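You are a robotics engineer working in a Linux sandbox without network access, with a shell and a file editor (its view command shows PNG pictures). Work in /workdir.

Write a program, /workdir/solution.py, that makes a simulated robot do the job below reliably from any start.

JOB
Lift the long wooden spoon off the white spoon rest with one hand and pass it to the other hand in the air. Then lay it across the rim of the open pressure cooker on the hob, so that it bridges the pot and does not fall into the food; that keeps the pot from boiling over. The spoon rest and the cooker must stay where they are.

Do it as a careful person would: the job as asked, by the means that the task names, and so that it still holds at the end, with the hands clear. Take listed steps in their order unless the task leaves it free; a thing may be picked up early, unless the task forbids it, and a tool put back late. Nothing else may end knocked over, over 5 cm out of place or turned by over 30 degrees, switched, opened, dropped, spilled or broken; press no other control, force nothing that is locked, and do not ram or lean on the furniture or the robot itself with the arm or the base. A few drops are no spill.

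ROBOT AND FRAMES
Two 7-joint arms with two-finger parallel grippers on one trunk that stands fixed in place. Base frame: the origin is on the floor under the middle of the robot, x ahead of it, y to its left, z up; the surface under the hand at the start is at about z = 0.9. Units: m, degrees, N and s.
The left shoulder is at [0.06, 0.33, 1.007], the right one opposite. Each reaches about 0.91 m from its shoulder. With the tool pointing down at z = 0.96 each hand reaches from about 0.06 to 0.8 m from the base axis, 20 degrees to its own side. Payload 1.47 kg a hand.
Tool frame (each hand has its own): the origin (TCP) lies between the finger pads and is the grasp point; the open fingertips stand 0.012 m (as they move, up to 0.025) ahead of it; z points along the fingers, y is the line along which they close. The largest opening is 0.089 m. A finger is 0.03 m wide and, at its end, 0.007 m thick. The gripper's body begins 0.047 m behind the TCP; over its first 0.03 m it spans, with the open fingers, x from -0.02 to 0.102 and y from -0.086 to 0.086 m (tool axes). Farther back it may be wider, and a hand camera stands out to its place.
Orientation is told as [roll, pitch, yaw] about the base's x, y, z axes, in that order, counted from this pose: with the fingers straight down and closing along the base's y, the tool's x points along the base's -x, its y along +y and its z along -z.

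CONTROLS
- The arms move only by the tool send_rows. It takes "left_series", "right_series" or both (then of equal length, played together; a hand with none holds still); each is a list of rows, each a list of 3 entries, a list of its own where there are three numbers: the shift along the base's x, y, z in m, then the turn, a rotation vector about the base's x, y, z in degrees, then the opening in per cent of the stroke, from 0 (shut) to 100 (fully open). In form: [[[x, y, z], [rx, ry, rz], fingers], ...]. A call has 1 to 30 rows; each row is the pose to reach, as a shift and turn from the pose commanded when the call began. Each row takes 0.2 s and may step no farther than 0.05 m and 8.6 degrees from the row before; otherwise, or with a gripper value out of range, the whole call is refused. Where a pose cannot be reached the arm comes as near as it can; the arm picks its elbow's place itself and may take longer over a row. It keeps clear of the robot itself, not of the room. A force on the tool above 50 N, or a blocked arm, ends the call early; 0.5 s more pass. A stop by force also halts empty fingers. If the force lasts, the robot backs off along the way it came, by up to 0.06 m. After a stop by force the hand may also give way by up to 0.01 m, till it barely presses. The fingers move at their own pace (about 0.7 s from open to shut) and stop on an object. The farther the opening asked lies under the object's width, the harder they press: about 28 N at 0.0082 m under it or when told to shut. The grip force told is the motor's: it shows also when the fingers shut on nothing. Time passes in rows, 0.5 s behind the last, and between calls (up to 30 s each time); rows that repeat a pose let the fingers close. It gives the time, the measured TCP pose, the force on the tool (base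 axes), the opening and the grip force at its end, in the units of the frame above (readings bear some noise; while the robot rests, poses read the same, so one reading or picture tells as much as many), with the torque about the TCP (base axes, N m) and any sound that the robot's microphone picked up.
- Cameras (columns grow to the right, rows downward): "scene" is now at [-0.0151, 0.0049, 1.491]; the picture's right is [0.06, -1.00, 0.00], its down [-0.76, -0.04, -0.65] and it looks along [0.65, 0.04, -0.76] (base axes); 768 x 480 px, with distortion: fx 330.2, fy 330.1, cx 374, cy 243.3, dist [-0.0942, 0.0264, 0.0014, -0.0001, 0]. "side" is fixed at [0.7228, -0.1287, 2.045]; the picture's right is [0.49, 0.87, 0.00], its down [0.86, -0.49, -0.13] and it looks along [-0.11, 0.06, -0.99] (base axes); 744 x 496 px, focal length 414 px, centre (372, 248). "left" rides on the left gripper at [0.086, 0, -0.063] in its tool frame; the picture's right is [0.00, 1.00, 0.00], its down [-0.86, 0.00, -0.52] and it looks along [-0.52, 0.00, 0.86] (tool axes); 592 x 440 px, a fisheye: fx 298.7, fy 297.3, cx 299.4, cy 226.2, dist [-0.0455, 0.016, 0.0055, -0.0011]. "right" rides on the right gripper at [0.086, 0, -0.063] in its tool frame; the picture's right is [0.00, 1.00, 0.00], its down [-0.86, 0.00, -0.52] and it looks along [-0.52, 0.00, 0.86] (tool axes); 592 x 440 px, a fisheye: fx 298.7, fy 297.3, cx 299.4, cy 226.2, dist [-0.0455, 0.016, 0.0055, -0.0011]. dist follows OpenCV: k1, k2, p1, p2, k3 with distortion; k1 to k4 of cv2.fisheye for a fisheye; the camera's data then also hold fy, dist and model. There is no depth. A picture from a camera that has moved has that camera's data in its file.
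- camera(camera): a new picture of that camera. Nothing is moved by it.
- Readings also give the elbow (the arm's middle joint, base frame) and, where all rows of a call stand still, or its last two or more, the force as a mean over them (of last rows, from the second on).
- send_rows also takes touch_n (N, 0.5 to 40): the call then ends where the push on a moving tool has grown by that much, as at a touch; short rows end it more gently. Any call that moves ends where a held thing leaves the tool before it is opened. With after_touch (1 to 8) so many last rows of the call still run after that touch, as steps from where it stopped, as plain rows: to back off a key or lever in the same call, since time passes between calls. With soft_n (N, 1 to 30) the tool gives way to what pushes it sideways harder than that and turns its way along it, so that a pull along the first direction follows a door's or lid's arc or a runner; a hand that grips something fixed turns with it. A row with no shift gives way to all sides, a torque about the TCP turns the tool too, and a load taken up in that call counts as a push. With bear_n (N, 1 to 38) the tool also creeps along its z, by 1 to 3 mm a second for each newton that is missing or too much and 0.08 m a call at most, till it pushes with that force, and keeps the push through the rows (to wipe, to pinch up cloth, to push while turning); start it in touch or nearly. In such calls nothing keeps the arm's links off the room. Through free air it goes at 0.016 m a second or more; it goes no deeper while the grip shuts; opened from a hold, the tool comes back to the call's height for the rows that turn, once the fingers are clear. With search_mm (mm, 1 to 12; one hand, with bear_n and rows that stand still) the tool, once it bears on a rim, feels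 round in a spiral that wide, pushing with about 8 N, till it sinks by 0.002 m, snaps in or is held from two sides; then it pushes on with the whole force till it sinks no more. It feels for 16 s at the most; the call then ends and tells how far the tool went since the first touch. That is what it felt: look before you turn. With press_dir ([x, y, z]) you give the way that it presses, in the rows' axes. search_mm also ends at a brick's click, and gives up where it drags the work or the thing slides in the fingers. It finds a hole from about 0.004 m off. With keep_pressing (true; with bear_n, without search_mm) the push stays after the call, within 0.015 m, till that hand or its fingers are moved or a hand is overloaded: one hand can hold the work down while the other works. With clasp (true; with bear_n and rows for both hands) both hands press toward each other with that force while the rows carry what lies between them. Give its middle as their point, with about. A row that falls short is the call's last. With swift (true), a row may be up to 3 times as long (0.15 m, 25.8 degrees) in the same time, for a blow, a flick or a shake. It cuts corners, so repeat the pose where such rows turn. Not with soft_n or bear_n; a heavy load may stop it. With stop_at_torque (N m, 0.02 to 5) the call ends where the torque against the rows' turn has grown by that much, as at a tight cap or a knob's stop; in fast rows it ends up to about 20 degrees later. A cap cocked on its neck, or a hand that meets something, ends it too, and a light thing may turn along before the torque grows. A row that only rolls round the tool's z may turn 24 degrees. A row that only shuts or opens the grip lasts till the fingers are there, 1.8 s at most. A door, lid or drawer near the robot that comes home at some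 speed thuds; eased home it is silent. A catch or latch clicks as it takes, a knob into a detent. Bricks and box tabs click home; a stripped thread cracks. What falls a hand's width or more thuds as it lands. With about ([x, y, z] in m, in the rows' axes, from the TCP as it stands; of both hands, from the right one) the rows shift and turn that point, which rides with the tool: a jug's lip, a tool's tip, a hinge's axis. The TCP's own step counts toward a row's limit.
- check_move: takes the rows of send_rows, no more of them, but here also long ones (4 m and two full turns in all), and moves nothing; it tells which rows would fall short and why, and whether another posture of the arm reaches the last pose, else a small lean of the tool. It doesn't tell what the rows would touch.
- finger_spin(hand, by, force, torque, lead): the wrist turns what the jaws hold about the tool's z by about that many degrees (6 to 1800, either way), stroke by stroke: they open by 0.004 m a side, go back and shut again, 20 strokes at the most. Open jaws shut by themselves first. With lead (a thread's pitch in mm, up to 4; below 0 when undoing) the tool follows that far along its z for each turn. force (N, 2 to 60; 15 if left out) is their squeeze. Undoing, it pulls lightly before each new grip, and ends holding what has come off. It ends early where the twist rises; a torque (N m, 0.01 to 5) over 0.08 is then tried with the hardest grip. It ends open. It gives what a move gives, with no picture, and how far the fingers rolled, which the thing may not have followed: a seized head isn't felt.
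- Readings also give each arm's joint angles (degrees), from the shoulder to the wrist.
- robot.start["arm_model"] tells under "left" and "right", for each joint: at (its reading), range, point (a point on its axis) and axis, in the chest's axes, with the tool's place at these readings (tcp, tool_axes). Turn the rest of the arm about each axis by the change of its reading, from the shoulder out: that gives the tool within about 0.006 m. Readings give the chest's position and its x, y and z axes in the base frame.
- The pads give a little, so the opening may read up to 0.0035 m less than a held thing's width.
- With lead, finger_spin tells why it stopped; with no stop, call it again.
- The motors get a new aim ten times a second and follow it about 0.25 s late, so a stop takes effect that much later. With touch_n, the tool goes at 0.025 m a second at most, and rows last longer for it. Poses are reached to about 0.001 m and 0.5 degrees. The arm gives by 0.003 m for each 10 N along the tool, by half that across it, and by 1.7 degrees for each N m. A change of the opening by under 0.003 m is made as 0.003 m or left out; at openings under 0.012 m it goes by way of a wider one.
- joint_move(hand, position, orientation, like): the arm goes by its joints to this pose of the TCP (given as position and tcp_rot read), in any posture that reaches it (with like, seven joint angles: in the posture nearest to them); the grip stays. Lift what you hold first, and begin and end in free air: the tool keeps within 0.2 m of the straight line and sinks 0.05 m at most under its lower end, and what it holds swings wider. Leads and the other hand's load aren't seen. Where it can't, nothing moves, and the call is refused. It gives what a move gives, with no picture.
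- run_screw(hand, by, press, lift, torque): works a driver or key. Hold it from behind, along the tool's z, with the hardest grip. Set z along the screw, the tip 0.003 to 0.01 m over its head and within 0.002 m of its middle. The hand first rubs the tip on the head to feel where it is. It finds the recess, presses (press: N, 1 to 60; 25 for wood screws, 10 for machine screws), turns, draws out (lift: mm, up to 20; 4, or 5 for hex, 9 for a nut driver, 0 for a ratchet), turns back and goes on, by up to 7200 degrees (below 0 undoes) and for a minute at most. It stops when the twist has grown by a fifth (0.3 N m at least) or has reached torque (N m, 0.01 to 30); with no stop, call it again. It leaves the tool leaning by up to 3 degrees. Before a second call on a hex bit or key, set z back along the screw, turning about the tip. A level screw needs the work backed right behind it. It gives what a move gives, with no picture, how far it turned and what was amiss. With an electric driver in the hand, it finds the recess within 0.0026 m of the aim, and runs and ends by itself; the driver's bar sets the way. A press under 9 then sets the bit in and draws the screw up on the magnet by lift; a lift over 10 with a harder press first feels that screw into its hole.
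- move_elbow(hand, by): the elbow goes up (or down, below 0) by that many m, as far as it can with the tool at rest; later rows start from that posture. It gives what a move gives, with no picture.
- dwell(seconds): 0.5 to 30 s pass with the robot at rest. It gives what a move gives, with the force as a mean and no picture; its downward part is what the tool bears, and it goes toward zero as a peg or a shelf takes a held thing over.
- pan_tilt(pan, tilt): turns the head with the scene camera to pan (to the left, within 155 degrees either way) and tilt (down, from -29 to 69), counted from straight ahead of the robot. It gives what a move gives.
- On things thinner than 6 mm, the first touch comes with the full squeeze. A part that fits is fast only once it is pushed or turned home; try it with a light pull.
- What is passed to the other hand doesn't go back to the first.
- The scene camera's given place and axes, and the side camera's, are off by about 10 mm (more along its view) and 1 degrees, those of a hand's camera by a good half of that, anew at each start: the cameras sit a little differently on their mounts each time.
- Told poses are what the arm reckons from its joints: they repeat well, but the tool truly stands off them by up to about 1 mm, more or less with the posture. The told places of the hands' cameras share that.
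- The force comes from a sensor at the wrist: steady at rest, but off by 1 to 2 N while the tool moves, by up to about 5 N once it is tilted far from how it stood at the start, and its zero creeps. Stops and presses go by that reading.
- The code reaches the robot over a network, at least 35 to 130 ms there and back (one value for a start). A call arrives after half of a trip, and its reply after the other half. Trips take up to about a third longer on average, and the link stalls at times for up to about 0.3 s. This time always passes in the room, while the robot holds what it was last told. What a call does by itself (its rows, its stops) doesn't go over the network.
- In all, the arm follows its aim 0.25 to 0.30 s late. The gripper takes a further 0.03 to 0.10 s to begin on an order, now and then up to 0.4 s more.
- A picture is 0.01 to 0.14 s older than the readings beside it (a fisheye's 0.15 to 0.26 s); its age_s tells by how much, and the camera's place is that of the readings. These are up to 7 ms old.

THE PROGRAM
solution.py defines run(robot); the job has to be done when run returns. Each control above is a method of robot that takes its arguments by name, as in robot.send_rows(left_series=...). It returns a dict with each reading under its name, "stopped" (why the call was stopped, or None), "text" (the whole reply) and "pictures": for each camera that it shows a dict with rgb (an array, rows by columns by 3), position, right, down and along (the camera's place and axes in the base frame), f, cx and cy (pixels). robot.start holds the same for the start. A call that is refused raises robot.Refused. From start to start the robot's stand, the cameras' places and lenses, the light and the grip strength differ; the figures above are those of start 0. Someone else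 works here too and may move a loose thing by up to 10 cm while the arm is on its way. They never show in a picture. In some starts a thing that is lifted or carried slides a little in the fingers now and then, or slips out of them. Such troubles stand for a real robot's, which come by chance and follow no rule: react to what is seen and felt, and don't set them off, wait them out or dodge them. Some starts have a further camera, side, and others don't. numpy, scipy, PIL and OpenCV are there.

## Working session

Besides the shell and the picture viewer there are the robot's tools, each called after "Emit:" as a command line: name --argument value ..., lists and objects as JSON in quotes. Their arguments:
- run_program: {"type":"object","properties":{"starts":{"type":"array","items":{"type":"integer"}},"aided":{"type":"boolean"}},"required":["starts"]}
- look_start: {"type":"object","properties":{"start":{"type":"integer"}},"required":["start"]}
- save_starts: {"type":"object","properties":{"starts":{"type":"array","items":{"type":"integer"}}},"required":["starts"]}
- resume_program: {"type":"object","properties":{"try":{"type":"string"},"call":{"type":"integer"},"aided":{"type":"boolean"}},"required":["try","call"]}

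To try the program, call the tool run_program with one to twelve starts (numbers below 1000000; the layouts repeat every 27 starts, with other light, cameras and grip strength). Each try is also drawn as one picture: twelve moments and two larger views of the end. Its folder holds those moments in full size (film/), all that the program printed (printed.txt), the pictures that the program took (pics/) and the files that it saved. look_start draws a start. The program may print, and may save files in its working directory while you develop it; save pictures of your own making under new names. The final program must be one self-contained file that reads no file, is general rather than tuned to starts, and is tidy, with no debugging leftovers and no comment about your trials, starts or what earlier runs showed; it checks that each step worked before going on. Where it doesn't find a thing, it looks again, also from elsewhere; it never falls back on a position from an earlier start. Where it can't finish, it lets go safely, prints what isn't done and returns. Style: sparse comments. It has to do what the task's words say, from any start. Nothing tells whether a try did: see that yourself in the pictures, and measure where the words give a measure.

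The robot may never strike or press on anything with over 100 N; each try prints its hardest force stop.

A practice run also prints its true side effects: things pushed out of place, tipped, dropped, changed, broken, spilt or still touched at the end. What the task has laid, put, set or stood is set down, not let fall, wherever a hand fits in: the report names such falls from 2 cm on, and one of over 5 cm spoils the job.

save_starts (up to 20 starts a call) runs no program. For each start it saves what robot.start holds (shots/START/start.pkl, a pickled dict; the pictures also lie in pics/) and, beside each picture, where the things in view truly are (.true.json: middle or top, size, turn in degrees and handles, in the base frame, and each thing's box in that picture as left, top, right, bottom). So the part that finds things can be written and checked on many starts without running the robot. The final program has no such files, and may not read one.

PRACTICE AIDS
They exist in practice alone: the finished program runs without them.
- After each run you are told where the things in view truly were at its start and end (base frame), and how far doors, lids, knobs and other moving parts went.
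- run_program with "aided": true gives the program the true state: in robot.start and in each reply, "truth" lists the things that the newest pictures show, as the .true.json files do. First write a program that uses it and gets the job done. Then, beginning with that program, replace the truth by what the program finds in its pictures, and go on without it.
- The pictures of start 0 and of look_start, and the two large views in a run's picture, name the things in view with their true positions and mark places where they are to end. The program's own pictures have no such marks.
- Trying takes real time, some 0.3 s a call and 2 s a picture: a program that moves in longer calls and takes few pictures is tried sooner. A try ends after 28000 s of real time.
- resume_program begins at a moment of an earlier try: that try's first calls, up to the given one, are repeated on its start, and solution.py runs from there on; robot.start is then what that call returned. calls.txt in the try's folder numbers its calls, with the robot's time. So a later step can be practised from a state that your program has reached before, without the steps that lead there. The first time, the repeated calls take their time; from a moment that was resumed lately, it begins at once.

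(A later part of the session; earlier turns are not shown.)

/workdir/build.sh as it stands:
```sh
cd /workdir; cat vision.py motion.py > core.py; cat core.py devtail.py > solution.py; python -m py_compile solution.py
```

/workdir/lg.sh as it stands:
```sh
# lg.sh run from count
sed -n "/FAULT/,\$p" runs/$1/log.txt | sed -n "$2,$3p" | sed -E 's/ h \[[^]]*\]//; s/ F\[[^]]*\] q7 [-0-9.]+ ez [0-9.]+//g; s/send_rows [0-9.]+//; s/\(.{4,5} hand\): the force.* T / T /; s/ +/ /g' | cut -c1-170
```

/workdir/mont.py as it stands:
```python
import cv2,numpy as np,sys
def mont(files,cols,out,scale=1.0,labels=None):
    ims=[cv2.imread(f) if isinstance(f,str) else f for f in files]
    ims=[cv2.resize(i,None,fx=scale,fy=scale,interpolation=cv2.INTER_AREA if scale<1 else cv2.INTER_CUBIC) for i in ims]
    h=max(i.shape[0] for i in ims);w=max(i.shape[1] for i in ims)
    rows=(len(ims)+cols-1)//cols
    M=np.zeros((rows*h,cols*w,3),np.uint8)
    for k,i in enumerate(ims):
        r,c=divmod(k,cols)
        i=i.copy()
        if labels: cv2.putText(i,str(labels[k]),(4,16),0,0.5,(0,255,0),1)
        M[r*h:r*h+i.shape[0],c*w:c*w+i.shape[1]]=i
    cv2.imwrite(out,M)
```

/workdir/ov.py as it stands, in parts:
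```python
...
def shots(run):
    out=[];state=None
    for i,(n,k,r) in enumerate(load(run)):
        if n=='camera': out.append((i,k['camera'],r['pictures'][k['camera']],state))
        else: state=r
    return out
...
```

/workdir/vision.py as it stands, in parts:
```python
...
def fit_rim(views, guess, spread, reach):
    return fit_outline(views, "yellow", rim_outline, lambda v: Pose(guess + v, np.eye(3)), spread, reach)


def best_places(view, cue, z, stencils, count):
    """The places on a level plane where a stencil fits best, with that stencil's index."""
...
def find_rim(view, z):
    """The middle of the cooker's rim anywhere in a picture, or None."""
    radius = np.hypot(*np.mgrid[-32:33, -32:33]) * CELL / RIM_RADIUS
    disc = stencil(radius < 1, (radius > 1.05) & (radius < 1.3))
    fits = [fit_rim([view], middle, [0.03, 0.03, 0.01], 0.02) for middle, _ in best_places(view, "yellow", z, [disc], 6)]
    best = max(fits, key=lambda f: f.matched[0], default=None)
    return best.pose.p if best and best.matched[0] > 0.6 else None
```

Emit:
run_program --starts '[4,5,6,7,8,9]' --aided true

```text
start 4: the program ran to its end; ended at 91 s after 65 calls; force stops 0; side effects: none; picture: runs/017_start4/film.png
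truly, at the start (base frame, m): wooden spoon middle [0.379, 0.139, 0.917], turned -90.0 degrees; pressure cooker middle [0.677, -0.236, 0.989], turned -105.0 degrees; spoon rest middle [0.38, 0.1, 0.914], turned -90.0 degrees; back right burner knob middle [0.581, -0.111, 0.921], turned to 0.0 degrees (shut 0.0, open 165.0); front right burner knob middle [0.581, -0.199, 0.921], turned to 0.0 degrees (shut 0.0, open 165.0); back left burner knob middle [0.581, -0.023, 0.921], turned to 0.0 degrees (shut 0.0, open 165.0); front left burner knob middle [0.581, 0.065, 0.921], turned to 0.0 degrees (shut 0.0, open 165.0)
truly, at the end (base frame, m): wooden spoon middle [0.702, -0.149, 1.042], turned -145.0 degrees; pressure cooker middle [0.677, -0.236, 0.989], turned -105.0 degrees; whistle weight middle [0.4, -0.57, 0.973], turned -90.0 degrees; pressure cooker lid middle [0.4, -0.656, 0.938], turned -90.0 degrees; kitchen scale tare button middle [0.304, 0.595, 0.919], slid to -0.0 (shut 0.0, open 0.002); milk pan middle [0.625, 0.41, 0.949], turned 82.0 degrees; kitchen scale middle [0.39, 0.65, 0.909], turned -90.0 degrees; front right burner knob middle [0.581, -0.199, 0.921], turned to 0.0 degrees (shut 0.0, open 165.0); top drawer unit drawer middle [0.488, -0.35, 0.78], slid to 0.0 (shut 0.0, open 0.475); spoon rest middle [0.38, 0.1, 0.914], turned -90.0 degrees
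truly, parts that move: back right burner knob turns from 0 (shut) to 165 (open) degrees: 0 at the start, 0 to 0 on the way, 0 at the end; front right burner knob turns from 0 (shut) to 165 (open) degrees: 0 at the start, 0 to 0 on the way, 0 at the end; back left burner knob turns from 0 (shut) to 165 (open) degrees: 0 at the start, 0 to 0 on the way, 0 at the end; front left burner knob turns from 0 (shut) to 165 (open) degrees: 0 at the start, 0 to 0 on the way, 0 at the end; kitchen scale tare button slides from 0 (shut) to 2 (open) mm: -0 at the start, -0 to -0 on the way, -0 at the end; top drawer unit drawer slides from 0 (shut) to 475 (open) mm: 0 at the start, 0 to 0 on the way, 0 at the end; top pan unit pan drawer slides from 0 (shut) to 475 (open) mm: 0 at the start, 0 to 0 on the way, 0 at the end; store unit drawer slides from 0 (shut) to 475 (open) mm: 0 at the start, 0 to 0 on the way, 0 at the end
Trying again: the spoon slipped out of the left hand.
Done: the spoon was passed from hand to hand and bridges the cooker.

start 5: the program ran to its end; ended at 93 s after 58 calls; force stops 0; side effects: none; picture: runs/017_start5/film.png
truly, at the start (base frame, m): wooden spoon middle [0.429, 0.139, 0.917], turned -90.0 degrees; pressure cooker middle [0.727, -0.236, 0.989], turned -105.0 degrees; spoon rest middle [0.43, 0.1, 0.914], turned -90.0 degrees; back right burner knob middle [0.631, -0.111, 0.921], turned to 0.0 degrees (shut 0.0, open 165.0); front right burner knob middle [0.631, -0.199, 0.921], turned to 0.0 degrees (shut 0.0, open 165.0); back left burner knob middle [0.631, -0.023, 0.921], turned to 0.0 degrees (shut 0.0, open 165.0); front left burner knob middle [0.631, 0.065, 0.921], turned to 0.0 degrees (shut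 0.0, open 165.0)
truly, at the end (base frame, m): wooden spoon middle [0.753, -0.148, 1.042], turned -145.0 degrees; pressure cooker middle [0.727, -0.236, 0.989], turned -105.0 degrees; whistle weight middle [0.45, -0.57, 0.973], turned -90.0 degrees; kitchen scale tare button middle [0.354, 0.595, 0.919], slid to -0.0 (shut 0.0, open 0.002); pressure cooker lid middle [0.45, -0.656, 0.938], turned -90.0 degrees; kitchen scale middle [0.44, 0.65, 0.909], turned -90.0 degrees; milk pan middle [0.675, 0.41, 0.949], turned 82.0 degrees; front right burner knob middle [0.631, -0.199, 0.921], turned to 0.0 degrees (shut 0.0, open 165.0); spoon rest middle [0.434, 0.1, 0.914], turned -90.0 degrees
truly, parts that move: back right burner knob turns from 0 (shut) to 165 (open) degrees: 0 at the start, 0 to 0 on the way, 0 at the end; front right burner knob turns from 0 (shut) to 165 (open) degrees: 0 at the start, 0 to 0 on the way, 0 at the end; back left burner knob turns from 0 (shut) to 165 (open) degrees: 0 at the start, 0 to 0 on the way, 0 at the end; front left burner knob turns from 0 (shut) to 165 (open) degrees: 0 at the start, 0 to 0 on the way, 0 at the end; kitchen scale tare button slides from 0 (shut) to 2 (open) mm: -0 at the start, -0 to -0 on the way, -0 at the end; top pan unit pan drawer slides from 0 (shut) to 475 (open) mm: 0 at the start, 0 to 0 on the way, 0 at the end; top drawer unit drawer slides from 0 (shut) to 475 (open) mm: 0 at the start, 0 to 0 on the way, 0 at the end; store unit drawer slides from 0 (shut) to 475 (open) mm: 0 at the start, 0 to 0 on the way, 0 at the end
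Trying again: the spoon slipped out of the left hand.
Done: the spoon was passed from hand to hand and bridges the cooker.

start 6: the program ran to its end; ended at 107 s after 68 calls; force stops 0; side effects: none; picture: runs/017_start6/film.png
truly, at the start (base frame, m): wooden spoon middle [0.479, 0.139, 0.917], turned -90.0 degrees; pressure cooker middle [0.777, -0.236, 0.989], turned -105.0 degrees; spoon rest middle [0.48, 0.1, 0.914], turned -90.0 degrees
truly, at the end (base frame, m): wooden spoon middle [0.801, -0.149, 1.042], turned -146.0 degrees; pressure cooker middle [0.777, -0.236, 0.989], turned -105.0 degrees; whistle weight middle [0.5, -0.57, 0.973], turned -90.0 degrees; kitchen scale tare button middle [0.404, 0.595, 0.919], slid to -0.0 (shut 0.0, open 0.002); pressure cooker lid middle [0.5, -0.656, 0.938], turned -90.0 degrees; kitchen scale middle [0.49, 0.65, 0.909], turned -90.0 degrees; milk pan middle [0.725, 0.41, 0.949], turned 82.0 degrees
truly, parts that move: kitchen scale tare button slides from 0 (shut) to 2 (open) mm: -0 at the start, -0 to -0 on the way, -0 at the end; front right burner knob turns from 0 (shut) to 165 (open) degrees: 0 at the start, 0 to 0 on the way, 0 at the end; back right burner knob turns from 0 (shut) to 165 (open) degrees: 0 at the start, 0 to 0 on the way, 0 at the end; back left burner knob turns from 0 (shut) to 165 (open) degrees: 0 at the start, 0 to 0 on the way, 0 at the end; front left burner knob turns from 0 (shut) to 165 (open) degrees: 0 at the start, 0 to 0 on the way, 0 at the end; top pan unit pan drawer slides from 0 (shut) to 475 (open) mm: 0 at the start, 0 to 0 on the way, 0 at the end; top drawer unit drawer slides from 0 (shut) to 475 (open) mm: 0 at the start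, 0 to 0 on the way, 0 at the end; store unit drawer slides from 0 (shut) to 475 (open) mm: 0 at the start, 0 to 0 on the way, 0 at the end
Trying again: the spoon is not where it was seen.
Done: the spoon was passed from hand to hand and bridges the cooker.

start 7: the program ran to its end; ended at 89 s after 59 calls; force stops 0; side effects: none; picture: runs/017_start7/film.png
truly, at the start (base frame, m): wooden spoon middle [0.379, 0.139, 0.917], turned -90.0 degrees; pressure cooker middle [0.677, -0.236, 0.989], turned -105.0 degrees; spoon rest middle [0.38, 0.1, 0.914], turned -90.0 degrees; back right burner knob middle [0.581, -0.111, 0.921], turned to 0.0 degrees (shut 0.0, open 165.0); front right burner knob middle [0.581, -0.199, 0.921], turned to 0.0 degrees (shut 0.0, open 165.0); back left burner knob middle [0.581, -0.023, 0.921], turned to 0.0 degrees (shut 0.0, open 165.0); front left burner knob middle [0.581, 0.065, 0.921], turned to 0.0 degrees (shut 0.0, open 165.0)
truly, at the end (base frame, m): wooden spoon middle [0.7, -0.149, 1.041], turned -144.0 degrees; pressure cooker middle [0.677, -0.236, 0.989], turned -105.0 degrees; whistle weight middle [0.4, -0.57, 0.973], turned -90.0 degrees; pressure cooker lid middle [0.4, -0.656, 0.938], turned -90.0 degrees; kitchen scale tare button middle [0.304, 0.595, 0.919], slid to -0.0 (shut 0.0, open 0.002); milk pan middle [0.625, 0.41, 0.949], turned 82.0 degrees; kitchen scale middle [0.39, 0.65, 0.909], turned -90.0 degrees; front right burner knob middle [0.581, -0.199, 0.921], turned to 0.0 degrees (shut 0.0, open 165.0); top drawer unit drawer middle [0.487, -0.35, 0.78], slid to 0.0 (shut 0.0, open 0.475); spoon rest middle [0.384, 0.1, 0.914], turned -90.0 degrees
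truly, parts that move: back right burner knob turns from 0 (shut) to 165 (open) degrees: 0 at the start, 0 to 0 on the way, 0 at the end; front right burner knob turns from 0 (shut) to 165 (open) degrees: 0 at the start, 0 to 0 on the way, 0 at the end; back left burner knob turns from 0 (shut) to 165 (open) degrees: 0 at the start, 0 to 0 on the way, 0 at the end; front left burner knob turns from 0 (shut) to 165 (open) degrees: 0 at the start, 0 to 0 on the way, 0 at the end; kitchen scale tare button slides from 0 (shut) to 2 (open) mm: -0 at the start, -0 to -0 on the way, -0 at the end; top drawer unit drawer slides from 0 (shut) to 475 (open) mm: 0 at the start, 0 to 0 on the way, 0 at the end; top pan unit pan drawer slides from 0 (shut) to 475 (open) mm: 0 at the start, 0 to 0 on the way, 0 at the end; store unit drawer slides from 0 (shut) to 475 (open) mm: 0 at the start, 0 to 0 on the way, 0 at the end
Trying again: the spoon slipped out of the right hand.
Done: the spoon was passed from hand to hand and bridges the cooker.

start 8: the program ran to its end; ended at 103 s after 72 calls; force stops 0; side effects: none; picture: runs/017_start8/film.png
truly, at the start (base frame, m): wooden spoon middle [0.429, 0.139, 0.917], turned -90.0 degrees; pressure cooker middle [0.727, -0.236, 0.989], turned -105.0 degrees; spoon rest middle [0.43, 0.1, 0.914], turned -90.0 degrees; front left burner knob middle [0.631, 0.065, 0.921], turned to 0.0 degrees (shut 0.0, open 165.0); front right burner knob middle [0.631, -0.199, 0.921], turned to 0.0 degrees (shut 0.0, open 165.0); back right burner knob middle [0.631, -0.111, 0.921], turned to 0.0 degrees (shut 0.0, open 165.0); back left burner knob middle [0.631, -0.023, 0.921], turned to 0.0 degrees (shut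 0.0, open 165.0)
truly, at the end (base frame, m): wooden spoon middle [0.752, -0.147, 1.042], turned -145.0 degrees; pressure cooker middle [0.727, -0.236, 0.989], turned -105.0 degrees; whistle weight middle [0.45, -0.57, 0.973], turned -90.0 degrees; pressure cooker lid middle [0.45, -0.656, 0.938], turned -90.0 degrees; kitchen scale middle [0.44, 0.65, 0.909], turned -90.0 degrees; milk pan middle [0.675, 0.41, 0.949], turned 82.0 degrees; front right burner knob middle [0.631, -0.199, 0.921], turned to 0.0 degrees (shut 0.0, open 165.0); spoon rest middle [0.43, 0.1, 0.914], turned -90.0 degrees
truly, parts that move: front left burner knob turns from 0 (shut) to 165 (open) degrees: 0 at the start, 0 to 0 on the way, 0 at the end; front right burner knob turns from 0 (shut) to 165 (open) degrees: 0 at the start, 0 to 0 on the way, 0 at the end; back right burner knob turns from 0 (shut) to 165 (open) degrees: 0 at the start, 0 to 0 on the way, 0 at the end; back left burner knob turns from 0 (shut) to 165 (open) degrees: 0 at the start, 0 to 0 on the way, 0 at the end; kitchen scale tare button slides from 0 (shut) to 2 (open) mm: -0 at the start, -0 to -0 on the way, -0 at the end; top pan unit pan drawer slides from 0 (shut) to 475 (open) mm: 0 at the start, 0 to 0 on the way, 0 at the end; top drawer unit drawer slides from 0 (shut) to 475 (open) mm: 0 at the start, 0 to 0 on the way, 0 at the end; store unit drawer slides from 0 (shut) to 475 (open) mm: 0 at the start, 0 to 0 on the way, 0 at the end
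Trying again: the left hand left no room on the handle.
Done: the spoon was passed from hand to hand and bridges the cooker.

start 9: the program ran to its end; ended at 104 s after 67 calls; force stops 0; side effects: none; picture: runs/017_start9/film.png
truly, at the start (base frame, m): wooden spoon middle [0.479, 0.139, 0.917], turned -90.0 degrees; pressure cooker middle [0.777, -0.236, 0.989], turned -105.0 degrees; spoon rest middle [0.48, 0.1, 0.914], turned -90.0 degrees
truly, at the end (base frame, m): wooden spoon middle [0.786, -0.153, 1.041], turned -166.0 degrees; pressure cooker middle [0.777, -0.236, 0.989], turned -105.0 degrees; whistle weight middle [0.5, -0.57, 0.973], turned -90.0 degrees; pressure cooker lid middle [0.5, -0.656, 0.938], turned -90.0 degrees; kitchen scale middle [0.49, 0.65, 0.909], turned -90.0 degrees; milk pan middle [0.725, 0.41, 0.949], turned 82.0 degrees
truly, parts that move: kitchen scale tare button slides from 0 (shut) to 2 (open) mm: -0 at the start, -0 to -0 on the way, -0 at the end; back right burner knob turns from 0 (shut) to 165 (open) degrees: 0 at the start, 0 to 0 on the way, 0 at the end; front right burner knob turns from 0 (shut) to 165 (open) degrees: 0 at the start, 0 to 0 on the way, 0 at the end; back left burner knob turns from 0 (shut) to 165 (open) degrees: 0 at the start, 0 to 0 on the way, 0 at the end; front left burner knob turns from 0 (shut) to 165 (open) degrees: 0 at the start, 0 to 0.5 on the way, 0.5 at the end; top pan unit pan drawer slides from 0 (shut) to 475 (open) mm: 0 at the start, 0 to 0 on the way, 0 at the end; top drawer unit drawer slides from 0 (shut) to 475 (open) mm: 0 at the start, 0 to 0 on the way, 0 at the end; store unit drawer slides from 0 (shut) to 475 (open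) mm: 0 at the start, 0 to 0 on the way, 0 at the end
Trying again: the spoon slipped out of the right hand.
Done: the spoon was passed from hand to hand and bridges the cooker.
```

```bash
cd /workdir; sh lg.sh 017_start6 1 16; python - <<'E'
from ov import *
from mont import mont
L=open('runs/017_start6/log.txt').read().split('FAULT')[1].split('\n')
ins=[int(l.split()[0])+1 for l in L if 'inspect' in l and 'send_rows' in l]
ims=[np.asarray(s[2]['rgb'],np.uint8)[:,:,::-1].copy() for s in shots('017_start6') if s[0] in ins]
mont(ims[:4],2,'v/moved6.png',0.8)
E
```

```text
FAULT moved
26 go_over<inspect l [0.4825, 0.2042, 1.0863] [-0.1, 5.1, -90.3] w 0.0351 0.0359 T [0.567, 0.101, 0.908] -71.0 0 [0.54, 0.178, 0.908]
 inspect<pick find_spoon None
28 go_over<inspect l [0.4827, 0.2398, 1.1682] [0.0, 5.1, -90.8] w 0.0351 0.0359 T [0.567, 0.101, 0.908] -71.0 0 [0.54, 0.178, 0.908]
 inspect<pick find_spoon None
30 go_over<inspect l [0.4826, 0.216, 1.1143] [0.0, 5.2, -90.8] w 0.0351 0.0359 T [0.567, 0.101, 0.908] -71.0 0 [0.54, 0.178, 0.908]
 inspect<pick find_spoon None
32 withdraw<work l [0.3798, 0.42, 1.199] [0.4, -0.3, -90.1] r [0.3797, -0.4202, 1.1996] [0.1, 10.3, -120.1] w 0.0351 0.0359 T [0.567, 0.101, 0.908] -71.0 0 [0.54, 0.178, 
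 search<pick find_spoon end [0.5125 0.2445 0.9093] mid [0.5675 0.1018 0.9048] rpy [ 2.2 1.7 -68.9] [1.] [1.] q 1.00
34 go_over<inspect l [0.5463, 0.158, 1.1004] [-0.1, 5.4, -68.7] w 0.0351 0.0359 T [0.567, 0.101, 0.908] -71.0 0 [0.54, 0.178, 0.908]
35 go_over<inspect l [0.5448, 0.1595, 1.0835] [-0.3, 4.9, -68.8] w 0.0351 0.0359 T [0.567, 0.101, 0.908] -71.0 0 [0.54, 0.178, 0.908]
 inspect<pick find_spoon end [0.5161 0.245 0.9062] mid [0.5658 0.1003 0.9074] rpy [ 0.1 -0.5 -71. ] [1.] [1.] q 1.00
37 go_over<pick l [0.5258, 0.2177, 0.9684] [0.2, -3.5, -71.0] w 0.0351 0.0359 T [0.567, 0.101, 0.908] -71.0 0 [0.54, 0.178, 0.908]
 pick<work fit_spoon end [0.5164 0.2453 0.9062] mid [0.566 0.1005 0.907 ] rpy [ -0.8 -0.3 -71.1] [1. 1.] [1. 1.] q 1.00
39 pick<work l [0.5257, 0.217, 0.95] [0.1, -3.4, -71.5] w 0.0351 0.0359 T [0.567, 0.101, 0.908] -71.0 0 [0.54, 0.178, 0.908]
40 pick<work l [0.5265, 0.2169, 0.9254] [0.0, -3.4, -71.0] w 0.0356 0.0359 stopped in row 15 T [0.567, 0.101, 0.908] -71.0 0 [0.54, 0.178, 0.908]
```

View /workdir/v/moved6.png

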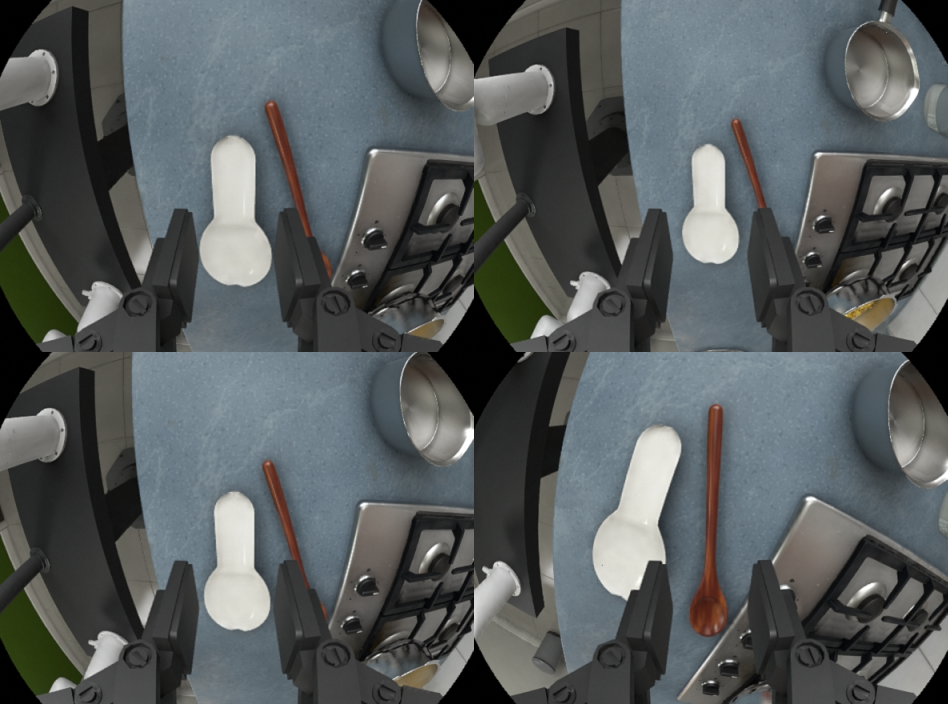

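```bash
cd /workdir; python - <<'E'
def sub(s,a,b):
    assert s.count(a)==1,(a,s.count(a)); return s.replace(a,b)
s=open('vision.py').read()+'\0'+open('motion.py').read()
s=sub(s,'''    fits = [fit_rim([view], middle, [0.03, 0.03, 0.01], 0.02) for middle, _ in best_places(view, "yellow", z, [disc], 6)]
''','''    places = best_places(view, "yellow", z, [disc], 6)
    fits = [fit_rim([view], middle, [0.03, 0.03, 0.01], 0.02) for middle, _ in places]
''')
v,m=s.split('\0');open('vision.py','w').write(v);open('motion.py','w').write(m)
E
sh build.sh; python - <<'E'
import ast,re
s=open('/workdir/core.py').read();t=ast.parse(s)
names={n.name for n in ast.walk(t) if isinstance(n,(ast.FunctionDef,ast.ClassDef))}|{n.id for n in ast.walk(t) if isinstance(n,ast.Name) and isinstance(n.ctx,ast.Store)}|{a.asname or a.name for n in ast.walk(t) if isinstance(n,(ast.Import,ast.ImportFrom)) for a in n.names}
print('used once:',[n for n in names if len(re.findall(r'\b'+n+r'\b',s))<2])
print([l for l in s.split('\n') if '#' in l or 'truth' in l or 'open(' in l or len(l)>120])
E
```

```text
used once: ['run']
["# Azimuths that the camera's side of a hand can face within the wrist's range.", "# Spoon frame: origin at the handle's end, x toward the bowl, z out of the bowl.", 'NECK_X = 0.167  # Gripped beyond this, the flat neck rolls over in the jaws.', '# Cross-sections in mm: x, half width, height of the widest line, thickness over and under it.', "# Edges of a finger's outline in mm, tool frame, y from the pad's face: from, to, outward.", '# ---------------------------------------------------------------- seeing', '# ---------------------------------------------------------------- geometry of grasps', '# ---------------------------------------------------------------- moving', '# ----------------------------------------------------------------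 the job']
```

Emit:
run_program --starts '[41,57,83,140,322,1009,5150,20021,64007,318264,555012,842399]'

```text
start 41: the program ran to its end; ended at 62 s after 44 calls; force stops 0; side effects: none; picture: runs/018_start41/film.png
truly, at the start (base frame, m): wooden spoon middle [0.429, 0.139, 0.917], turned -90.0 degrees; pressure cooker middle [0.727, -0.236, 0.989], turned -105.0 degrees; spoon rest middle [0.43, 0.1, 0.914], turned -90.0 degrees; back right burner knob middle [0.631, -0.111, 0.921], turned to 0.0 degrees (shut 0.0, open 165.0); front right burner knob middle [0.631, -0.199, 0.921], turned to 0.0 degrees (shut 0.0, open 165.0); back left burner knob middle [0.631, -0.023, 0.921], turned to 0.0 degrees (shut 0.0, open 165.0)
truly, at the end (base frame, m): wooden spoon middle [0.752, -0.149, 1.042], turned -145.0 degrees; pressure cooker middle [0.727, -0.236, 0.989], turned -105.0 degrees; whistle weight middle [0.45, -0.57, 0.973], turned -90.0 degrees; kitchen scale tare button middle [0.354, 0.595, 0.919], slid to -0.0 (shut 0.0, open 0.002); pressure cooker lid middle [0.45, -0.656, 0.938], turned -90.0 degrees; kitchen scale middle [0.44, 0.65, 0.909], turned -90.0 degrees; milk pan middle [0.675, 0.41, 0.949], turned 82.0 degrees; front right burner knob middle [0.631, -0.199, 0.921], turned to 0.0 degrees (shut 0.0, open 165.0); spoon rest middle [0.43, 0.1, 0.914], turned -90.0 degrees
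truly, parts that move: back right burner knob turns from 0 (shut) to 165 (open) degrees: 0 at the start, 0 to 0 on the way, 0 at the end; front right burner knob turns from 0 (shut) to 165 (open) degrees: 0 at the start, 0 to 0 on the way, 0 at the end; back left burner knob turns from 0 (shut) to 165 (open) degrees: 0 at the start, 0 to 0 on the way, 0 at the end; kitchen scale tare button slides from 0 (shut) to 2 (open) mm: -0 at the start, -0 to -0 on the way, -0 at the end; front left burner knob turns from 0 (shut) to 165 (open) degrees: 0 at the start, 0 to 0 on the way, 0 at the end; top pan unit pan drawer slides from 0 (shut) to 475 (open) mm: 0 at the start, 0 to 0 on the way, 0 at the end; top drawer unit drawer slides from 0 (shut) to 475 (open) mm: 0 at the start, 0 to 0 on the way, 0 at the end; store unit drawer slides from 0 (shut) to 475 (open) mm: 0 at the start, 0 to 0 on the way, 0 at the end
Done: the spoon was passed from hand to hand and bridges the cooker.

start 57: the program ran to its end; ended at 69 s after 47 calls; force stops 0; side effects: none; picture: runs/018_start57/film.png
truly, at the start (base frame, m): wooden spoon middle [0.479, 0.139, 0.917], turned -90.0 degrees; pressure cooker middle [0.777, -0.236, 0.989], turned -105.0 degrees; spoon rest middle [0.48, 0.1, 0.914], turned -90.0 degrees; back right burner knob middle [0.681, -0.111, 0.921], turned to 0.0 degrees (shut 0.0, open 165.0); front right burner knob middle [0.681, -0.199, 0.921], turned to 0.0 degrees (shut 0.0, open 165.0); back left burner knob middle [0.681, -0.023, 0.921], turned to 0.0 degrees (shut 0.0, open 165.0)
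truly, at the end (base frame, m): wooden spoon middle [0.8, -0.147, 1.042], turned -146.0 degrees; pressure cooker middle [0.777, -0.236, 0.989], turned -105.0 degrees; whistle weight middle [0.5, -0.57, 0.973], turned -90.0 degrees; kitchen scale tare button middle [0.404, 0.595, 0.919], slid to -0.0 (shut 0.0, open 0.002); pressure cooker lid middle [0.5, -0.656, 0.938], turned -90.0 degrees; kitchen scale middle [0.49, 0.65, 0.909], turned -90.0 degrees; milk pan middle [0.725, 0.41, 0.949], turned 82.0 degrees
truly, parts that move: back right burner knob turns from 0 (shut) to 165 (open) degrees: 0 at the start, 0 to 0 on the way, 0 at the end; front right burner knob turns from 0 (shut) to 165 (open) degrees: 0 at the start, 0 to 0 on the way, 0 at the end; back left burner knob turns from 0 (shut) to 165 (open) degrees: 0 at the start, 0 to 0 on the way, 0 at the end; kitchen scale tare button slides from 0 (shut) to 2 (open) mm: -0 at the start, -0 to -0 on the way, -0 at the end; front left burner knob turns from 0 (shut) to 165 (open) degrees: 0 at the start, 0 to 0 on the way, 0 at the end; top pan unit pan drawer slides from 0 (shut) to 475 (open) mm: 0 at the start, 0 to 0 on the way, 0 at the end; top drawer unit drawer slides from 0 (shut) to 475 (open) mm: 0 at the start, 0 to 0 on the way, 0 at the end; store unit drawer slides from 0 (shut) to 475 (open) mm: 0 at the start, 0 to 0 on the way, 0 at the end
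Done: the spoon was passed from hand to hand and bridges the cooker.

start 83: the program ran to its end; ended at 58 s after 44 calls; force stops 0; side effects: none; picture: runs/018_start83/film.png
truly, at the start (base frame, m): wooden spoon middle [0.429, 0.139, 0.917], turned -90.0 degrees; pressure cooker middle [0.727, -0.236, 0.989], turned -105.0 degrees; spoon rest middle [0.43, 0.1, 0.914], turned -90.0 degrees; front right burner knob middle [0.631, -0.199, 0.921], turned to 0.0 degrees (shut 0.0, open 165.0); back right burner knob middle [0.631, -0.111, 0.921], turned to 0.0 degrees (shut 0.0, open 165.0); back left burner knob middle [0.631, -0.023, 0.921], turned to 0.0 degrees (shut 0.0, open 165.0)
truly, at the end (base frame, m): wooden spoon middle [0.752, -0.149, 1.042], turned -145.0 degrees; pressure cooker middle [0.727, -0.236, 0.989], turned -105.0 degrees; whistle weight middle [0.45, -0.57, 0.973], turned -90.0 degrees; kitchen scale tare button middle [0.354, 0.595, 0.919], slid to -0.0 (shut 0.0, open 0.002); pressure cooker lid middle [0.45, -0.656, 0.938], turned -90.0 degrees; kitchen scale middle [0.44, 0.65, 0.909], turned -90.0 degrees; milk pan middle [0.675, 0.41, 0.949], turned 82.0 degrees; front right burner knob middle [0.631, -0.199, 0.921], turned to 0.0 degrees (shut 0.0, open 165.0); spoon rest middle [0.43, 0.1, 0.914], turned -90.0 degrees
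truly, parts that move: front right burner knob turns from 0 (shut) to 165 (open) degrees: 0 at the start, 0 to 0 on the way, 0 at the end; back right burner knob turns from 0 (shut) to 165 (open) degrees: 0 at the start, 0 to 0 on the way, 0 at the end; back left burner knob turns from 0 (shut) to 165 (open) degrees: 0 at the start, 0 to 0 on the way, 0 at the end; kitchen scale tare button slides from 0 (shut) to 2 (open) mm: -0 at the start, -0 to -0 on the way, -0 at the end; front left burner knob turns from 0 (shut) to 165 (open) degrees: 0 at the start, 0 to 0 on the way, 0 at the end; top pan unit pan drawer slides from 0 (shut) to 475 (open) mm: 0 at the start, 0 to 0 on the way, 0 at the end; top drawer unit drawer slides from 0 (shut) to 475 (open) mm: 0 at the start, 0 to 0 on the way, 0 at the end; store unit drawer slides from 0 (shut) to 475 (open) mm: 0 at the start, 0 to 0 on the way, 0 at the end
Done: the spoon was passed from hand to hand and bridges the cooker.

start 140: the program ran to its end; ended at 58 s after 44 calls; force stops 0; side effects: none; picture: runs/018_start140/film.png
truly, at the start (base frame, m): wooden spoon middle [0.429, 0.139, 0.917], turned -90.0 degrees; pressure cooker middle [0.727, -0.236, 0.989], turned -105.0 degrees; spoon rest middle [0.43, 0.1, 0.914], turned -90.0 degrees; front left burner knob middle [0.631, 0.065, 0.921], turned to 0.0 degrees (shut 0.0, open 165.0); front right burner knob middle [0.631, -0.199, 0.921], turned to 0.0 degrees (shut 0.0, open 165.0); back right burner knob middle [0.631, -0.111, 0.921], turned to 0.0 degrees (shut 0.0, open 165.0)
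truly, at the end (base frame, m): wooden spoon middle [0.751, -0.148, 1.042], turned -145.0 degrees; pressure cooker middle [0.727, -0.236, 0.989], turned -105.0 degrees; whistle weight middle [0.45, -0.57, 0.973], turned -90.0 degrees; kitchen scale tare button middle [0.354, 0.595, 0.919], slid to -0.0 (shut 0.0, open 0.002); pressure cooker lid middle [0.45, -0.656, 0.938], turned -90.0 degrees; kitchen scale middle [0.44, 0.65, 0.909], turned -90.0 degrees; milk pan middle [0.675, 0.41, 0.949], turned 82.0 degrees; front right burner knob middle [0.631, -0.199, 0.921], turned to 0.0 degrees (shut 0.0, open 165.0); spoon rest middle [0.43, 0.1, 0.914], turned -90.0 degrees
truly, parts that move: front left burner knob turns from 0 (shut) to 165 (open) degrees: 0 at the start, 0 to 0 on the way, 0 at the end; front right burner knob turns from 0 (shut) to 165 (open) degrees: 0 at the start, 0 to 0 on the way, 0 at the end; back right burner knob turns from 0 (shut) to 165 (open) degrees: 0 at the start, 0 to 0 on the way, 0 at the end; kitchen scale tare button slides from 0 (shut) to 2 (open) mm: -0 at the start, -0 to -0 on the way, -0 at the end; back left burner knob turns from 0 (shut) to 165 (open) degrees: 0 at the start, 0 to 0 on the way, 0 at the end; top pan unit pan drawer slides from 0 (shut) to 475 (open) mm: 0 at the start, 0 to 0 on the way, 0 at the end; top drawer unit drawer slides from 0 (shut) to 475 (open) mm: 0 at the start, 0 to 0 on the way, 0 at the end; store unit drawer slides from 0 (shut) to 475 (open) mm: 0 at the start, 0 to 0 on the way, 0 at the end
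Done: the spoon was passed from hand to hand and bridges the cooker.

start 322: the program ran to its end; ended at 61 s after 44 calls; force stops 0; side effects: none; picture: runs/018_start322/film.png
truly, at the start (base frame, m): wooden spoon middle [0.429, 0.139, 0.917], turned -90.0 degrees; pressure cooker middle [0.727, -0.236, 0.989], turned -105.0 degrees; spoon rest middle [0.43, 0.1, 0.914], turned -90.0 degrees
truly, at the end (base frame, m): wooden spoon middle [0.75, -0.149, 1.042], turned -145.0 degrees; pressure cooker middle [0.727, -0.236, 0.989], turned -105.0 degrees; whistle weight middle [0.45, -0.57, 0.973], turned -90.0 degrees; kitchen scale tare button middle [0.354, 0.595, 0.919], slid to -0.0 (shut 0.0, open 0.002); pressure cooker lid middle [0.45, -0.656, 0.938], turned -90.0 degrees; kitchen scale middle [0.44, 0.65, 0.909], turned -90.0 degrees; milk pan middle [0.675, 0.41, 0.949], turned 82.0 degrees; front right burner knob middle [0.631, -0.199, 0.921], turned to 0.0 degrees (shut 0.0, open 165.0); spoon rest middle [0.43, 0.1, 0.914], turned -90.0 degrees
truly, parts that move: kitchen scale tare button slides from 0 (shut) to 2 (open) mm: -0 at the start, -0 to -0 on the way, -0 at the end; front right burner knob turns from 0 (shut) to 165 (open) degrees: 0 at the start, 0 to 0 on the way, 0 at the end; back right burner knob turns from 0 (shut) to 165 (open) degrees: 0 at the start, 0 to 0 on the way, 0 at the end; back left burner knob turns from 0 (shut) to 165 (open) degrees: 0 at the start, 0 to 0 on the way, 0 at the end; front left burner knob turns from 0 (shut) to 165 (open) degrees: 0 at the start, 0 to 0 on the way, 0 at the end; top pan unit pan drawer slides from 0 (shut) to 475 (open) mm: 0 at the start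, 0 to 0 on the way, 0 at the end; top drawer unit drawer slides from 0 (shut) to 475 (open) mm: 0 at the start, 0 to 0 on the way, 0 at the end; store unit drawer slides from 0 (shut) to 475 (open) mm: 0 at the start, 0 to 0 on the way, 0 at the end
Done: the spoon was passed from hand to hand and bridges the cooker.

start 1009: the program ran to its end; ended at 61 s after 44 calls; force stops 0; side effects: none; picture: runs/018_start1009/film.png
truly, at the start (base frame, m): wooden spoon middle [0.379, 0.139, 0.917], turned -90.0 degrees; pressure cooker middle [0.677, -0.236, 0.989], turned -105.0 degrees; spoon rest middle [0.38, 0.1, 0.914], turned -90.0 degrees; front left burner knob middle [0.581, 0.065, 0.921], turned to 0.0 degrees (shut 0.0, open 165.0)
truly, at the end (base frame, m): wooden spoon middle [0.699, -0.149, 1.042], turned -144.0 degrees; pressure cooker middle [0.677, -0.236, 0.989], turned -105.0 degrees; whistle weight middle [0.4, -0.57, 0.973], turned -90.0 degrees; pressure cooker lid middle [0.4, -0.656, 0.938], turned -90.0 degrees; milk pan middle [0.625, 0.41, 0.949], turned 82.0 degrees; kitchen scale middle [0.39, 0.65, 0.909], turned -90.0 degrees; front right burner knob middle [0.581, -0.199, 0.921], turned to 0.0 degrees (shut 0.0, open 165.0); top drawer unit drawer middle [0.487, -0.35, 0.78], slid to 0.0 (shut 0.0, open 0.475); spoon rest middle [0.38, 0.1, 0.914], turned -90.0 degrees
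truly, parts that move: front left burner knob turns from 0 (shut) to 165 (open) degrees: 0 at the start, 0 to 0 on the way, 0 at the end; kitchen scale tare button slides from 0 (shut) to 2 (open) mm: -0 at the start, -0 to -0 on the way, -0 at the end; front right burner knob turns from 0 (shut) to 165 (open) degrees: 0 at the start, 0 to 0 on the way, 0 at the end; top drawer unit drawer slides from 0 (shut) to 475 (open) mm: 0 at the start, 0 to 0 on the way, 0 at the end; back right burner knob turns from 0 (shut) to 165 (open) degrees: 0 at the start, 0 to 0 on the way, 0 at the end; back left burner knob turns from 0 (shut) to 165 (open) degrees: 0 at the start, 0 to 0 on the way, 0 at the end; top pan unit pan drawer slides from 0 (shut) to 475 (open) mm: 0 at the start, 0 to 0 on the way, 0 at the end; store unit drawer slides from 0 (shut) to 475 (open) mm: 0 at the start, 0 to 0 on the way, 0 at the end
Done: the spoon was passed from hand to hand and bridges the cooker.

start 5150: the program ran to its end; ended at 61 s after 44 calls; force stops 0; side effects: none; picture: runs/018_start5150/film.png
truly, at the start (base frame, m): wooden spoon middle [0.429, 0.139, 0.917], turned -90.0 degrees; pressure cooker middle [0.727, -0.236, 0.989], turned -105.0 degrees; spoon rest middle [0.43, 0.1, 0.914], turned -90.0 degrees; front right burner knob middle [0.631, -0.199, 0.921], turned to 0.0 degrees (shut 0.0, open 165.0); back right burner knob middle [0.631, -0.111, 0.921], turned to 0.0 degrees (shut 0.0, open 165.0); front left burner knob middle [0.631, 0.065, 0.921], turned to 0.0 degrees (shut 0.0, open 165.0); back left burner knob middle [0.631, -0.023, 0.921], turned to 0.0 degrees (shut 0.0, open 165.0)
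truly, at the end (base frame, m): wooden spoon middle [0.752, -0.148, 1.042], turned -145.0 degrees; pressure cooker middle [0.727, -0.236, 0.989], turned -105.0 degrees; whistle weight middle [0.45, -0.57, 0.973], turned -90.0 degrees; kitchen scale tare button middle [0.354, 0.595, 0.919], slid to -0.0 (shut 0.0, open 0.002); pressure cooker lid middle [0.45, -0.656, 0.938], turned -90.0 degrees; kitchen scale middle [0.44, 0.65, 0.909], turned -90.0 degrees; milk pan middle [0.675, 0.41, 0.949], turned 82.0 degrees; front right burner knob middle [0.631, -0.199, 0.921], turned to 0.0 degrees (shut 0.0, open 165.0); spoon rest middle [0.43, 0.1, 0.914], turned -90.0 degrees
truly, parts that move: front right burner knob turns from 0 (shut) to 165 (open) degrees: 0 at the start, 0 to 0 on the way, 0 at the end; back right burner knob turns from 0 (shut) to 165 (open) degrees: 0 at the start, 0 to 0 on the way, 0 at the end; front left burner knob turns from 0 (shut) to 165 (open) degrees: 0 at the start, 0 to 0 on the way, 0 at the end; back left burner knob turns from 0 (shut) to 165 (open) degrees: 0 at the start, 0 to 0 on the way, 0 at the end; kitchen scale tare button slides from 0 (shut) to 2 (open) mm: -0 at the start, -0 to -0 on the way, -0 at the end; top pan unit pan drawer slides from 0 (shut) to 475 (open) mm: 0 at the start, 0 to 0 on the way, 0 at the end; top drawer unit drawer slides from 0 (shut) to 475 (open) mm: 0 at the start, 0 to 0 on the way, 0 at the end; store unit drawer slides from 0 (shut) to 475 (open) mm: 0 at the start, 0 to 0 on the way, 0 at the end
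Done: the spoon was passed from hand to hand and bridges the cooker.

start 20021: the program ran to its end; ended at 62 s after 44 calls; force stops 0; side effects: none; picture: runs/018_start20021/film.png
truly, at the start (base frame, m): wooden spoon middle [0.429, 0.139, 0.917], turned -90.0 degrees; pressure cooker middle [0.727, -0.236, 0.989], turned -105.0 degrees; spoon rest middle [0.43, 0.1, 0.914], turned -90.0 degrees; front left burner knob middle [0.631, 0.065, 0.921], turned to 0.0 degrees (shut 0.0, open 165.0); back left burner knob middle [0.631, -0.023, 0.921], turned to 0.0 degrees (shut 0.0, open 165.0)
truly, at the end (base frame, m): wooden spoon middle [0.753, -0.148, 1.042], turned -145.0 degrees; pressure cooker middle [0.727, -0.236, 0.989], turned -105.0 degrees; whistle weight middle [0.45, -0.57, 0.973], turned -90.0 degrees; kitchen scale tare button middle [0.354, 0.595, 0.919], slid to -0.0 (shut 0.0, open 0.002); pressure cooker lid middle [0.45, -0.656, 0.938], turned -90.0 degrees; kitchen scale middle [0.44, 0.65, 0.909], turned -90.0 degrees; milk pan middle [0.675, 0.41, 0.949], turned 82.0 degrees; front right burner knob middle [0.631, -0.199, 0.921], turned to 0.0 degrees (shut 0.0, open 165.0); spoon rest middle [0.43, 0.1, 0.914], turned -90.0 degrees
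truly, parts that move: front left burner knob turns from 0 (shut) to 165 (open) degrees: 0 at the start, 0 to 0 on the way, 0 at the end; back left burner knob turns from 0 (shut) to 165 (open) degrees: 0 at the start, 0 to 0 on the way, 0 at the end; kitchen scale tare button slides from 0 (shut) to 2 (open) mm: -0 at the start, -0 to -0 on the way, -0 at the end; front right burner knob turns from 0 (shut) to 165 (open) degrees: 0 at the start, 0 to 0 on the way, 0 at the end; back right burner knob turns from 0 (shut) to 165 (open) degrees: 0 at the start, 0 to 0 on the way, 0 at the end; top pan unit pan drawer slides from 0 (shut) to 475 (open) mm: 0 at the start, 0 to 0 on the way, 0 at the end; top drawer unit drawer slides from 0 (shut) to 475 (open) mm: 0 at the start, 0 to 0 on the way, 0 at the end; store unit drawer slides from 0 (shut) to 475 (open) mm: 0 at the start, 0 to 0 on the way, 0 at the end
Done: the spoon was passed from hand to hand and bridges the cooker.

start 64007: the program ran to its end; ended at 59 s after 44 calls; force stops 0; side effects: none; picture: runs/018_start64007/film.png
truly, at the start (base frame, m): wooden spoon middle [0.429, 0.139, 0.917], turned -90.0 degrees; pressure cooker middle [0.727, -0.236, 0.989], turned -105.0 degrees; spoon rest middle [0.43, 0.1, 0.914], turned -90.0 degrees; front right burner knob middle [0.631, -0.199, 0.921], turned to 0.0 degrees (shut 0.0, open 165.0); front left burner knob middle [0.631, 0.065, 0.921], turned to 0.0 degrees (shut 0.0, open 165.0); back right burner knob middle [0.631, -0.111, 0.921], turned to 0.0 degrees (shut 0.0, open 165.0); back left burner knob middle [0.631, -0.023, 0.921], turned to 0.0 degrees (shut 0.0, open 165.0)
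truly, at the end (base frame, m): wooden spoon middle [0.751, -0.15, 1.042], turned -146.0 degrees; pressure cooker middle [0.727, -0.236, 0.989], turned -105.0 degrees; whistle weight middle [0.45, -0.57, 0.973], turned -90.0 degrees; pressure cooker lid middle [0.45, -0.656, 0.938], turned -90.0 degrees; kitchen scale middle [0.44, 0.65, 0.909], turned -90.0 degrees; milk pan middle [0.675, 0.41, 0.949], turned 82.0 degrees; front right burner knob middle [0.631, -0.199, 0.921], turned to 0.0 degrees (shut 0.0, open 165.0); spoon rest middle [0.43, 0.1, 0.914], turned -90.0 degrees
truly, parts that move: front right burner knob turns from 0 (shut) to 165 (open) degrees: 0 at the start, 0 to 0 on the way, 0 at the end; front left burner knob turns from 0 (shut) to 165 (open) degrees: 0 at the start, 0 to 0 on the way, 0 at the end; back right burner knob turns from 0 (shut) to 165 (open) degrees: 0 at the start, 0 to 0 on the way, 0 at the end; back left burner knob turns from 0 (shut) to 165 (open) degrees: 0 at the start, 0 to 0 on the way, 0 at the end; kitchen scale tare button slides from 0 (shut) to 2 (open) mm: -0 at the start, -0 to -0 on the way, -0 at the end; top pan unit pan drawer slides from 0 (shut) to 475 (open) mm: 0 at the start, 0 to 0 on the way, 0 at the end; top drawer unit drawer slides from 0 (shut) to 475 (open) mm: 0 at the start, 0 to 0 on the way, 0 at the end; store unit drawer slides from 0 (shut) to 475 (open) mm: 0 at the start, 0 to 0 on the way, 0 at the end
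Done: the spoon was passed from hand to hand and bridges the cooker.

start 318264: the program ran to its end; ended at 61 s after 44 calls; force stops 0; side effects: none; picture: runs/018_start318264/film.png
truly, at the start (base frame, m): wooden spoon middle [0.479, 0.139, 0.917], turned -90.0 degrees; pressure cooker middle [0.777, -0.236, 0.989], turned -105.0 degrees; spoon rest middle [0.48, 0.1, 0.914], turned -90.0 degrees; front right burner knob middle [0.681, -0.199, 0.921], turned to 0.0 degrees (shut 0.0, open 165.0); back right burner knob middle [0.681, -0.111, 0.921], turned to 0.0 degrees (shut 0.0, open 165.0); front left burner knob middle [0.681, 0.065, 0.921], turned to 0.0 degrees (shut 0.0, open 165.0)
truly, at the end (base frame, m): wooden spoon middle [0.799, -0.149, 1.042], turned -146.0 degrees; pressure cooker middle [0.777, -0.236, 0.989], turned -105.0 degrees; whistle weight middle [0.5, -0.57, 0.973], turned -90.0 degrees; pressure cooker lid middle [0.5, -0.656, 0.938], turned -90.0 degrees; kitchen scale middle [0.49, 0.65, 0.909], turned -90.0 degrees; milk pan middle [0.725, 0.41, 0.949], turned 82.0 degrees
truly, parts that move: front right burner knob turns from 0 (shut) to 165 (open) degrees: 0 at the start, 0 to 0 on the way, 0 at the end; back right burner knob turns from 0 (shut) to 165 (open) degrees: 0 at the start, 0 to 0 on the way, 0 at the end; front left burner knob turns from 0 (shut) to 165 (open) degrees: 0 at the start, 0 to 0 on the way, 0 at the end; kitchen scale tare button slides from 0 (shut) to 2 (open) mm: -0 at the start, -0 to -0 on the way, -0 at the end; back left burner knob turns from 0 (shut) to 165 (open) degrees: 0 at the start, 0 to 0 on the way, 0 at the end; top pan unit pan drawer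 slides from 0 (shut) to 475 (open) mm: 0 at the start, 0 to 0 on the way, 0 at the end; top drawer unit drawer slides from 0 (shut) to 475 (open) mm: 0 at the start, 0 to 0 on the way, 0 at the end; dial turns from 0 (shut) to 355 (open) degrees: 0 at the start, 0 to 0 on the way, 0 at the end
Done: the spoon was passed from hand to hand and bridges the cooker.

start 555012: the program ran to its end; ended at 60 s after 44 calls; force stops 0; side effects: none; picture: runs/018_start555012/film.png
truly, at the start (base frame, m): wooden spoon middle [0.479, 0.139, 0.917], turned -90.0 degrees; pressure cooker middle [0.777, -0.236, 0.989], turned -105.0 degrees; spoon rest middle [0.48, 0.1, 0.914], turned -90.0 degrees; front left burner knob middle [0.681, 0.065, 0.921], turned to 0.0 degrees (shut 0.0, open 165.0); back right burner knob middle [0.681, -0.111, 0.921], turned to 0.0 degrees (shut 0.0, open 165.0); front right burner knob middle [0.681, -0.199, 0.921], turned to 0.0 degrees (shut 0.0, open 165.0); back left burner knob middle [0.681, -0.023, 0.921], turned to 0.0 degrees (shut 0.0, open 165.0)
truly, at the end (base frame, m): wooden spoon middle [0.802, -0.147, 1.042], turned -146.0 degrees; pressure cooker middle [0.777, -0.236, 0.989], turned -105.0 degrees; whistle weight middle [0.5, -0.57, 0.973], turned -90.0 degrees; kitchen scale tare button middle [0.404, 0.595, 0.919], slid to -0.0 (shut 0.0, open 0.002); pressure cooker lid middle [0.5, -0.656, 0.938], turned -90.0 degrees; kitchen scale middle [0.49, 0.65, 0.909], turned -90.0 degrees; milk pan middle [0.725, 0.41, 0.949], turned 82.0 degrees
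truly, parts that move: front left burner knob turns from 0 (shut) to 165 (open) degrees: 0 at the start, 0 to 0 on the way, 0 at the end; back right burner knob turns from 0 (shut) to 165 (open) degrees: 0 at the start, 0 to 0 on the way, 0 at the end; front right burner knob turns from 0 (shut) to 165 (open) degrees: 0 at the start, 0 to 0 on the way, 0 at the end; back left burner knob turns from 0 (shut) to 165 (open) degrees: 0 at the start, 0 to 0 on the way, 0 at the end; kitchen scale tare button slides from 0 (shut) to 2 (open) mm: -0 at the start, -0 to -0 on the way, -0 at the end; top pan unit pan drawer slides from 0 (shut) to 475 (open) mm: 0 at the start, 0 to 0 on the way, 0 at the end; top drawer unit drawer slides from 0 (shut) to 475 (open) mm: 0 at the start, 0 to 0 on the way, 0 at the end; store unit drawer slides from 0 (shut) to 475 (open) mm: 0 at the start, 0 to 0 on the way, 0 at the end
Done: the spoon was passed from hand to hand and bridges the cooker.

start 842399: the program ran to its end; ended at 60 s after 44 calls; force stops 0; side effects: none; picture: runs/018_start842399/film.png
truly, at the start (base frame, m): wooden spoon middle [0.429, 0.139, 0.917], turned -90.0 degrees; pressure cooker middle [0.727, -0.236, 0.989], turned -105.0 degrees; spoon rest middle [0.43, 0.1, 0.914], turned -90.0 degrees; front right burner knob middle [0.631, -0.199, 0.921], turned to 0.0 degrees (shut 0.0, open 165.0); back right burner knob middle [0.631, -0.111, 0.921], turned to 0.0 degrees (shut 0.0, open 165.0); front left burner knob middle [0.631, 0.065, 0.921], turned to 0.0 degrees (shut 0.0, open 165.0); back left burner knob middle [0.631, -0.023, 0.921], turned to 0.0 degrees (shut 0.0, open 165.0)
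truly, at the end (base frame, m): wooden spoon middle [0.749, -0.15, 1.042], turned -145.0 degrees; pressure cooker middle [0.727, -0.236, 0.989], turned -105.0 degrees; whistle weight middle [0.45, -0.57, 0.973], turned -90.0 degrees; pressure cooker lid middle [0.45, -0.656, 0.938], turned -90.0 degrees; kitchen scale middle [0.44, 0.65, 0.909], turned -90.0 degrees; milk pan middle [0.675, 0.41, 0.949], turned 82.0 degrees; front right burner knob middle [0.631, -0.199, 0.921], turned to 0.0 degrees (shut 0.0, open 165.0); spoon rest middle [0.43, 0.1, 0.914], turned -90.0 degrees
truly, parts that move: front right burner knob turns from 0 (shut) to 165 (open) degrees: 0 at the start, 0 to 0 on the way, 0 at the end; back right burner knob turns from 0 (shut) to 165 (open) degrees: 0 at the start, 0 to 0 on the way, 0 at the end; front left burner knob turns from 0 (shut) to 165 (open) degrees: 0 at the start, 0 to 0 on the way, 0 at the end; back left burner knob turns from 0 (shut) to 165 (open) degrees: 0 at the start, 0 to 0 on the way, 0 at the end; kitchen scale tare button slides from 0 (shut) to 2 (open) mm: -0 at the start, -0 to -0 on the way, -0 at the end; top pan unit pan drawer slides from 0 (shut) to 475 (open) mm: 0 at the start, 0 to 0 on the way, 0 at the end; top drawer unit drawer slides from 0 (shut) to 475 (open) mm: 0 at the start, 0 to 0 on the way, 0 at the end; store unit drawer slides from 0 (shut) to 475 (open) mm: 0 at the start, 0 to 0 on the way, 0 at the end
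Done: the spoon was passed from hand to hand and bridges the cooker.
```

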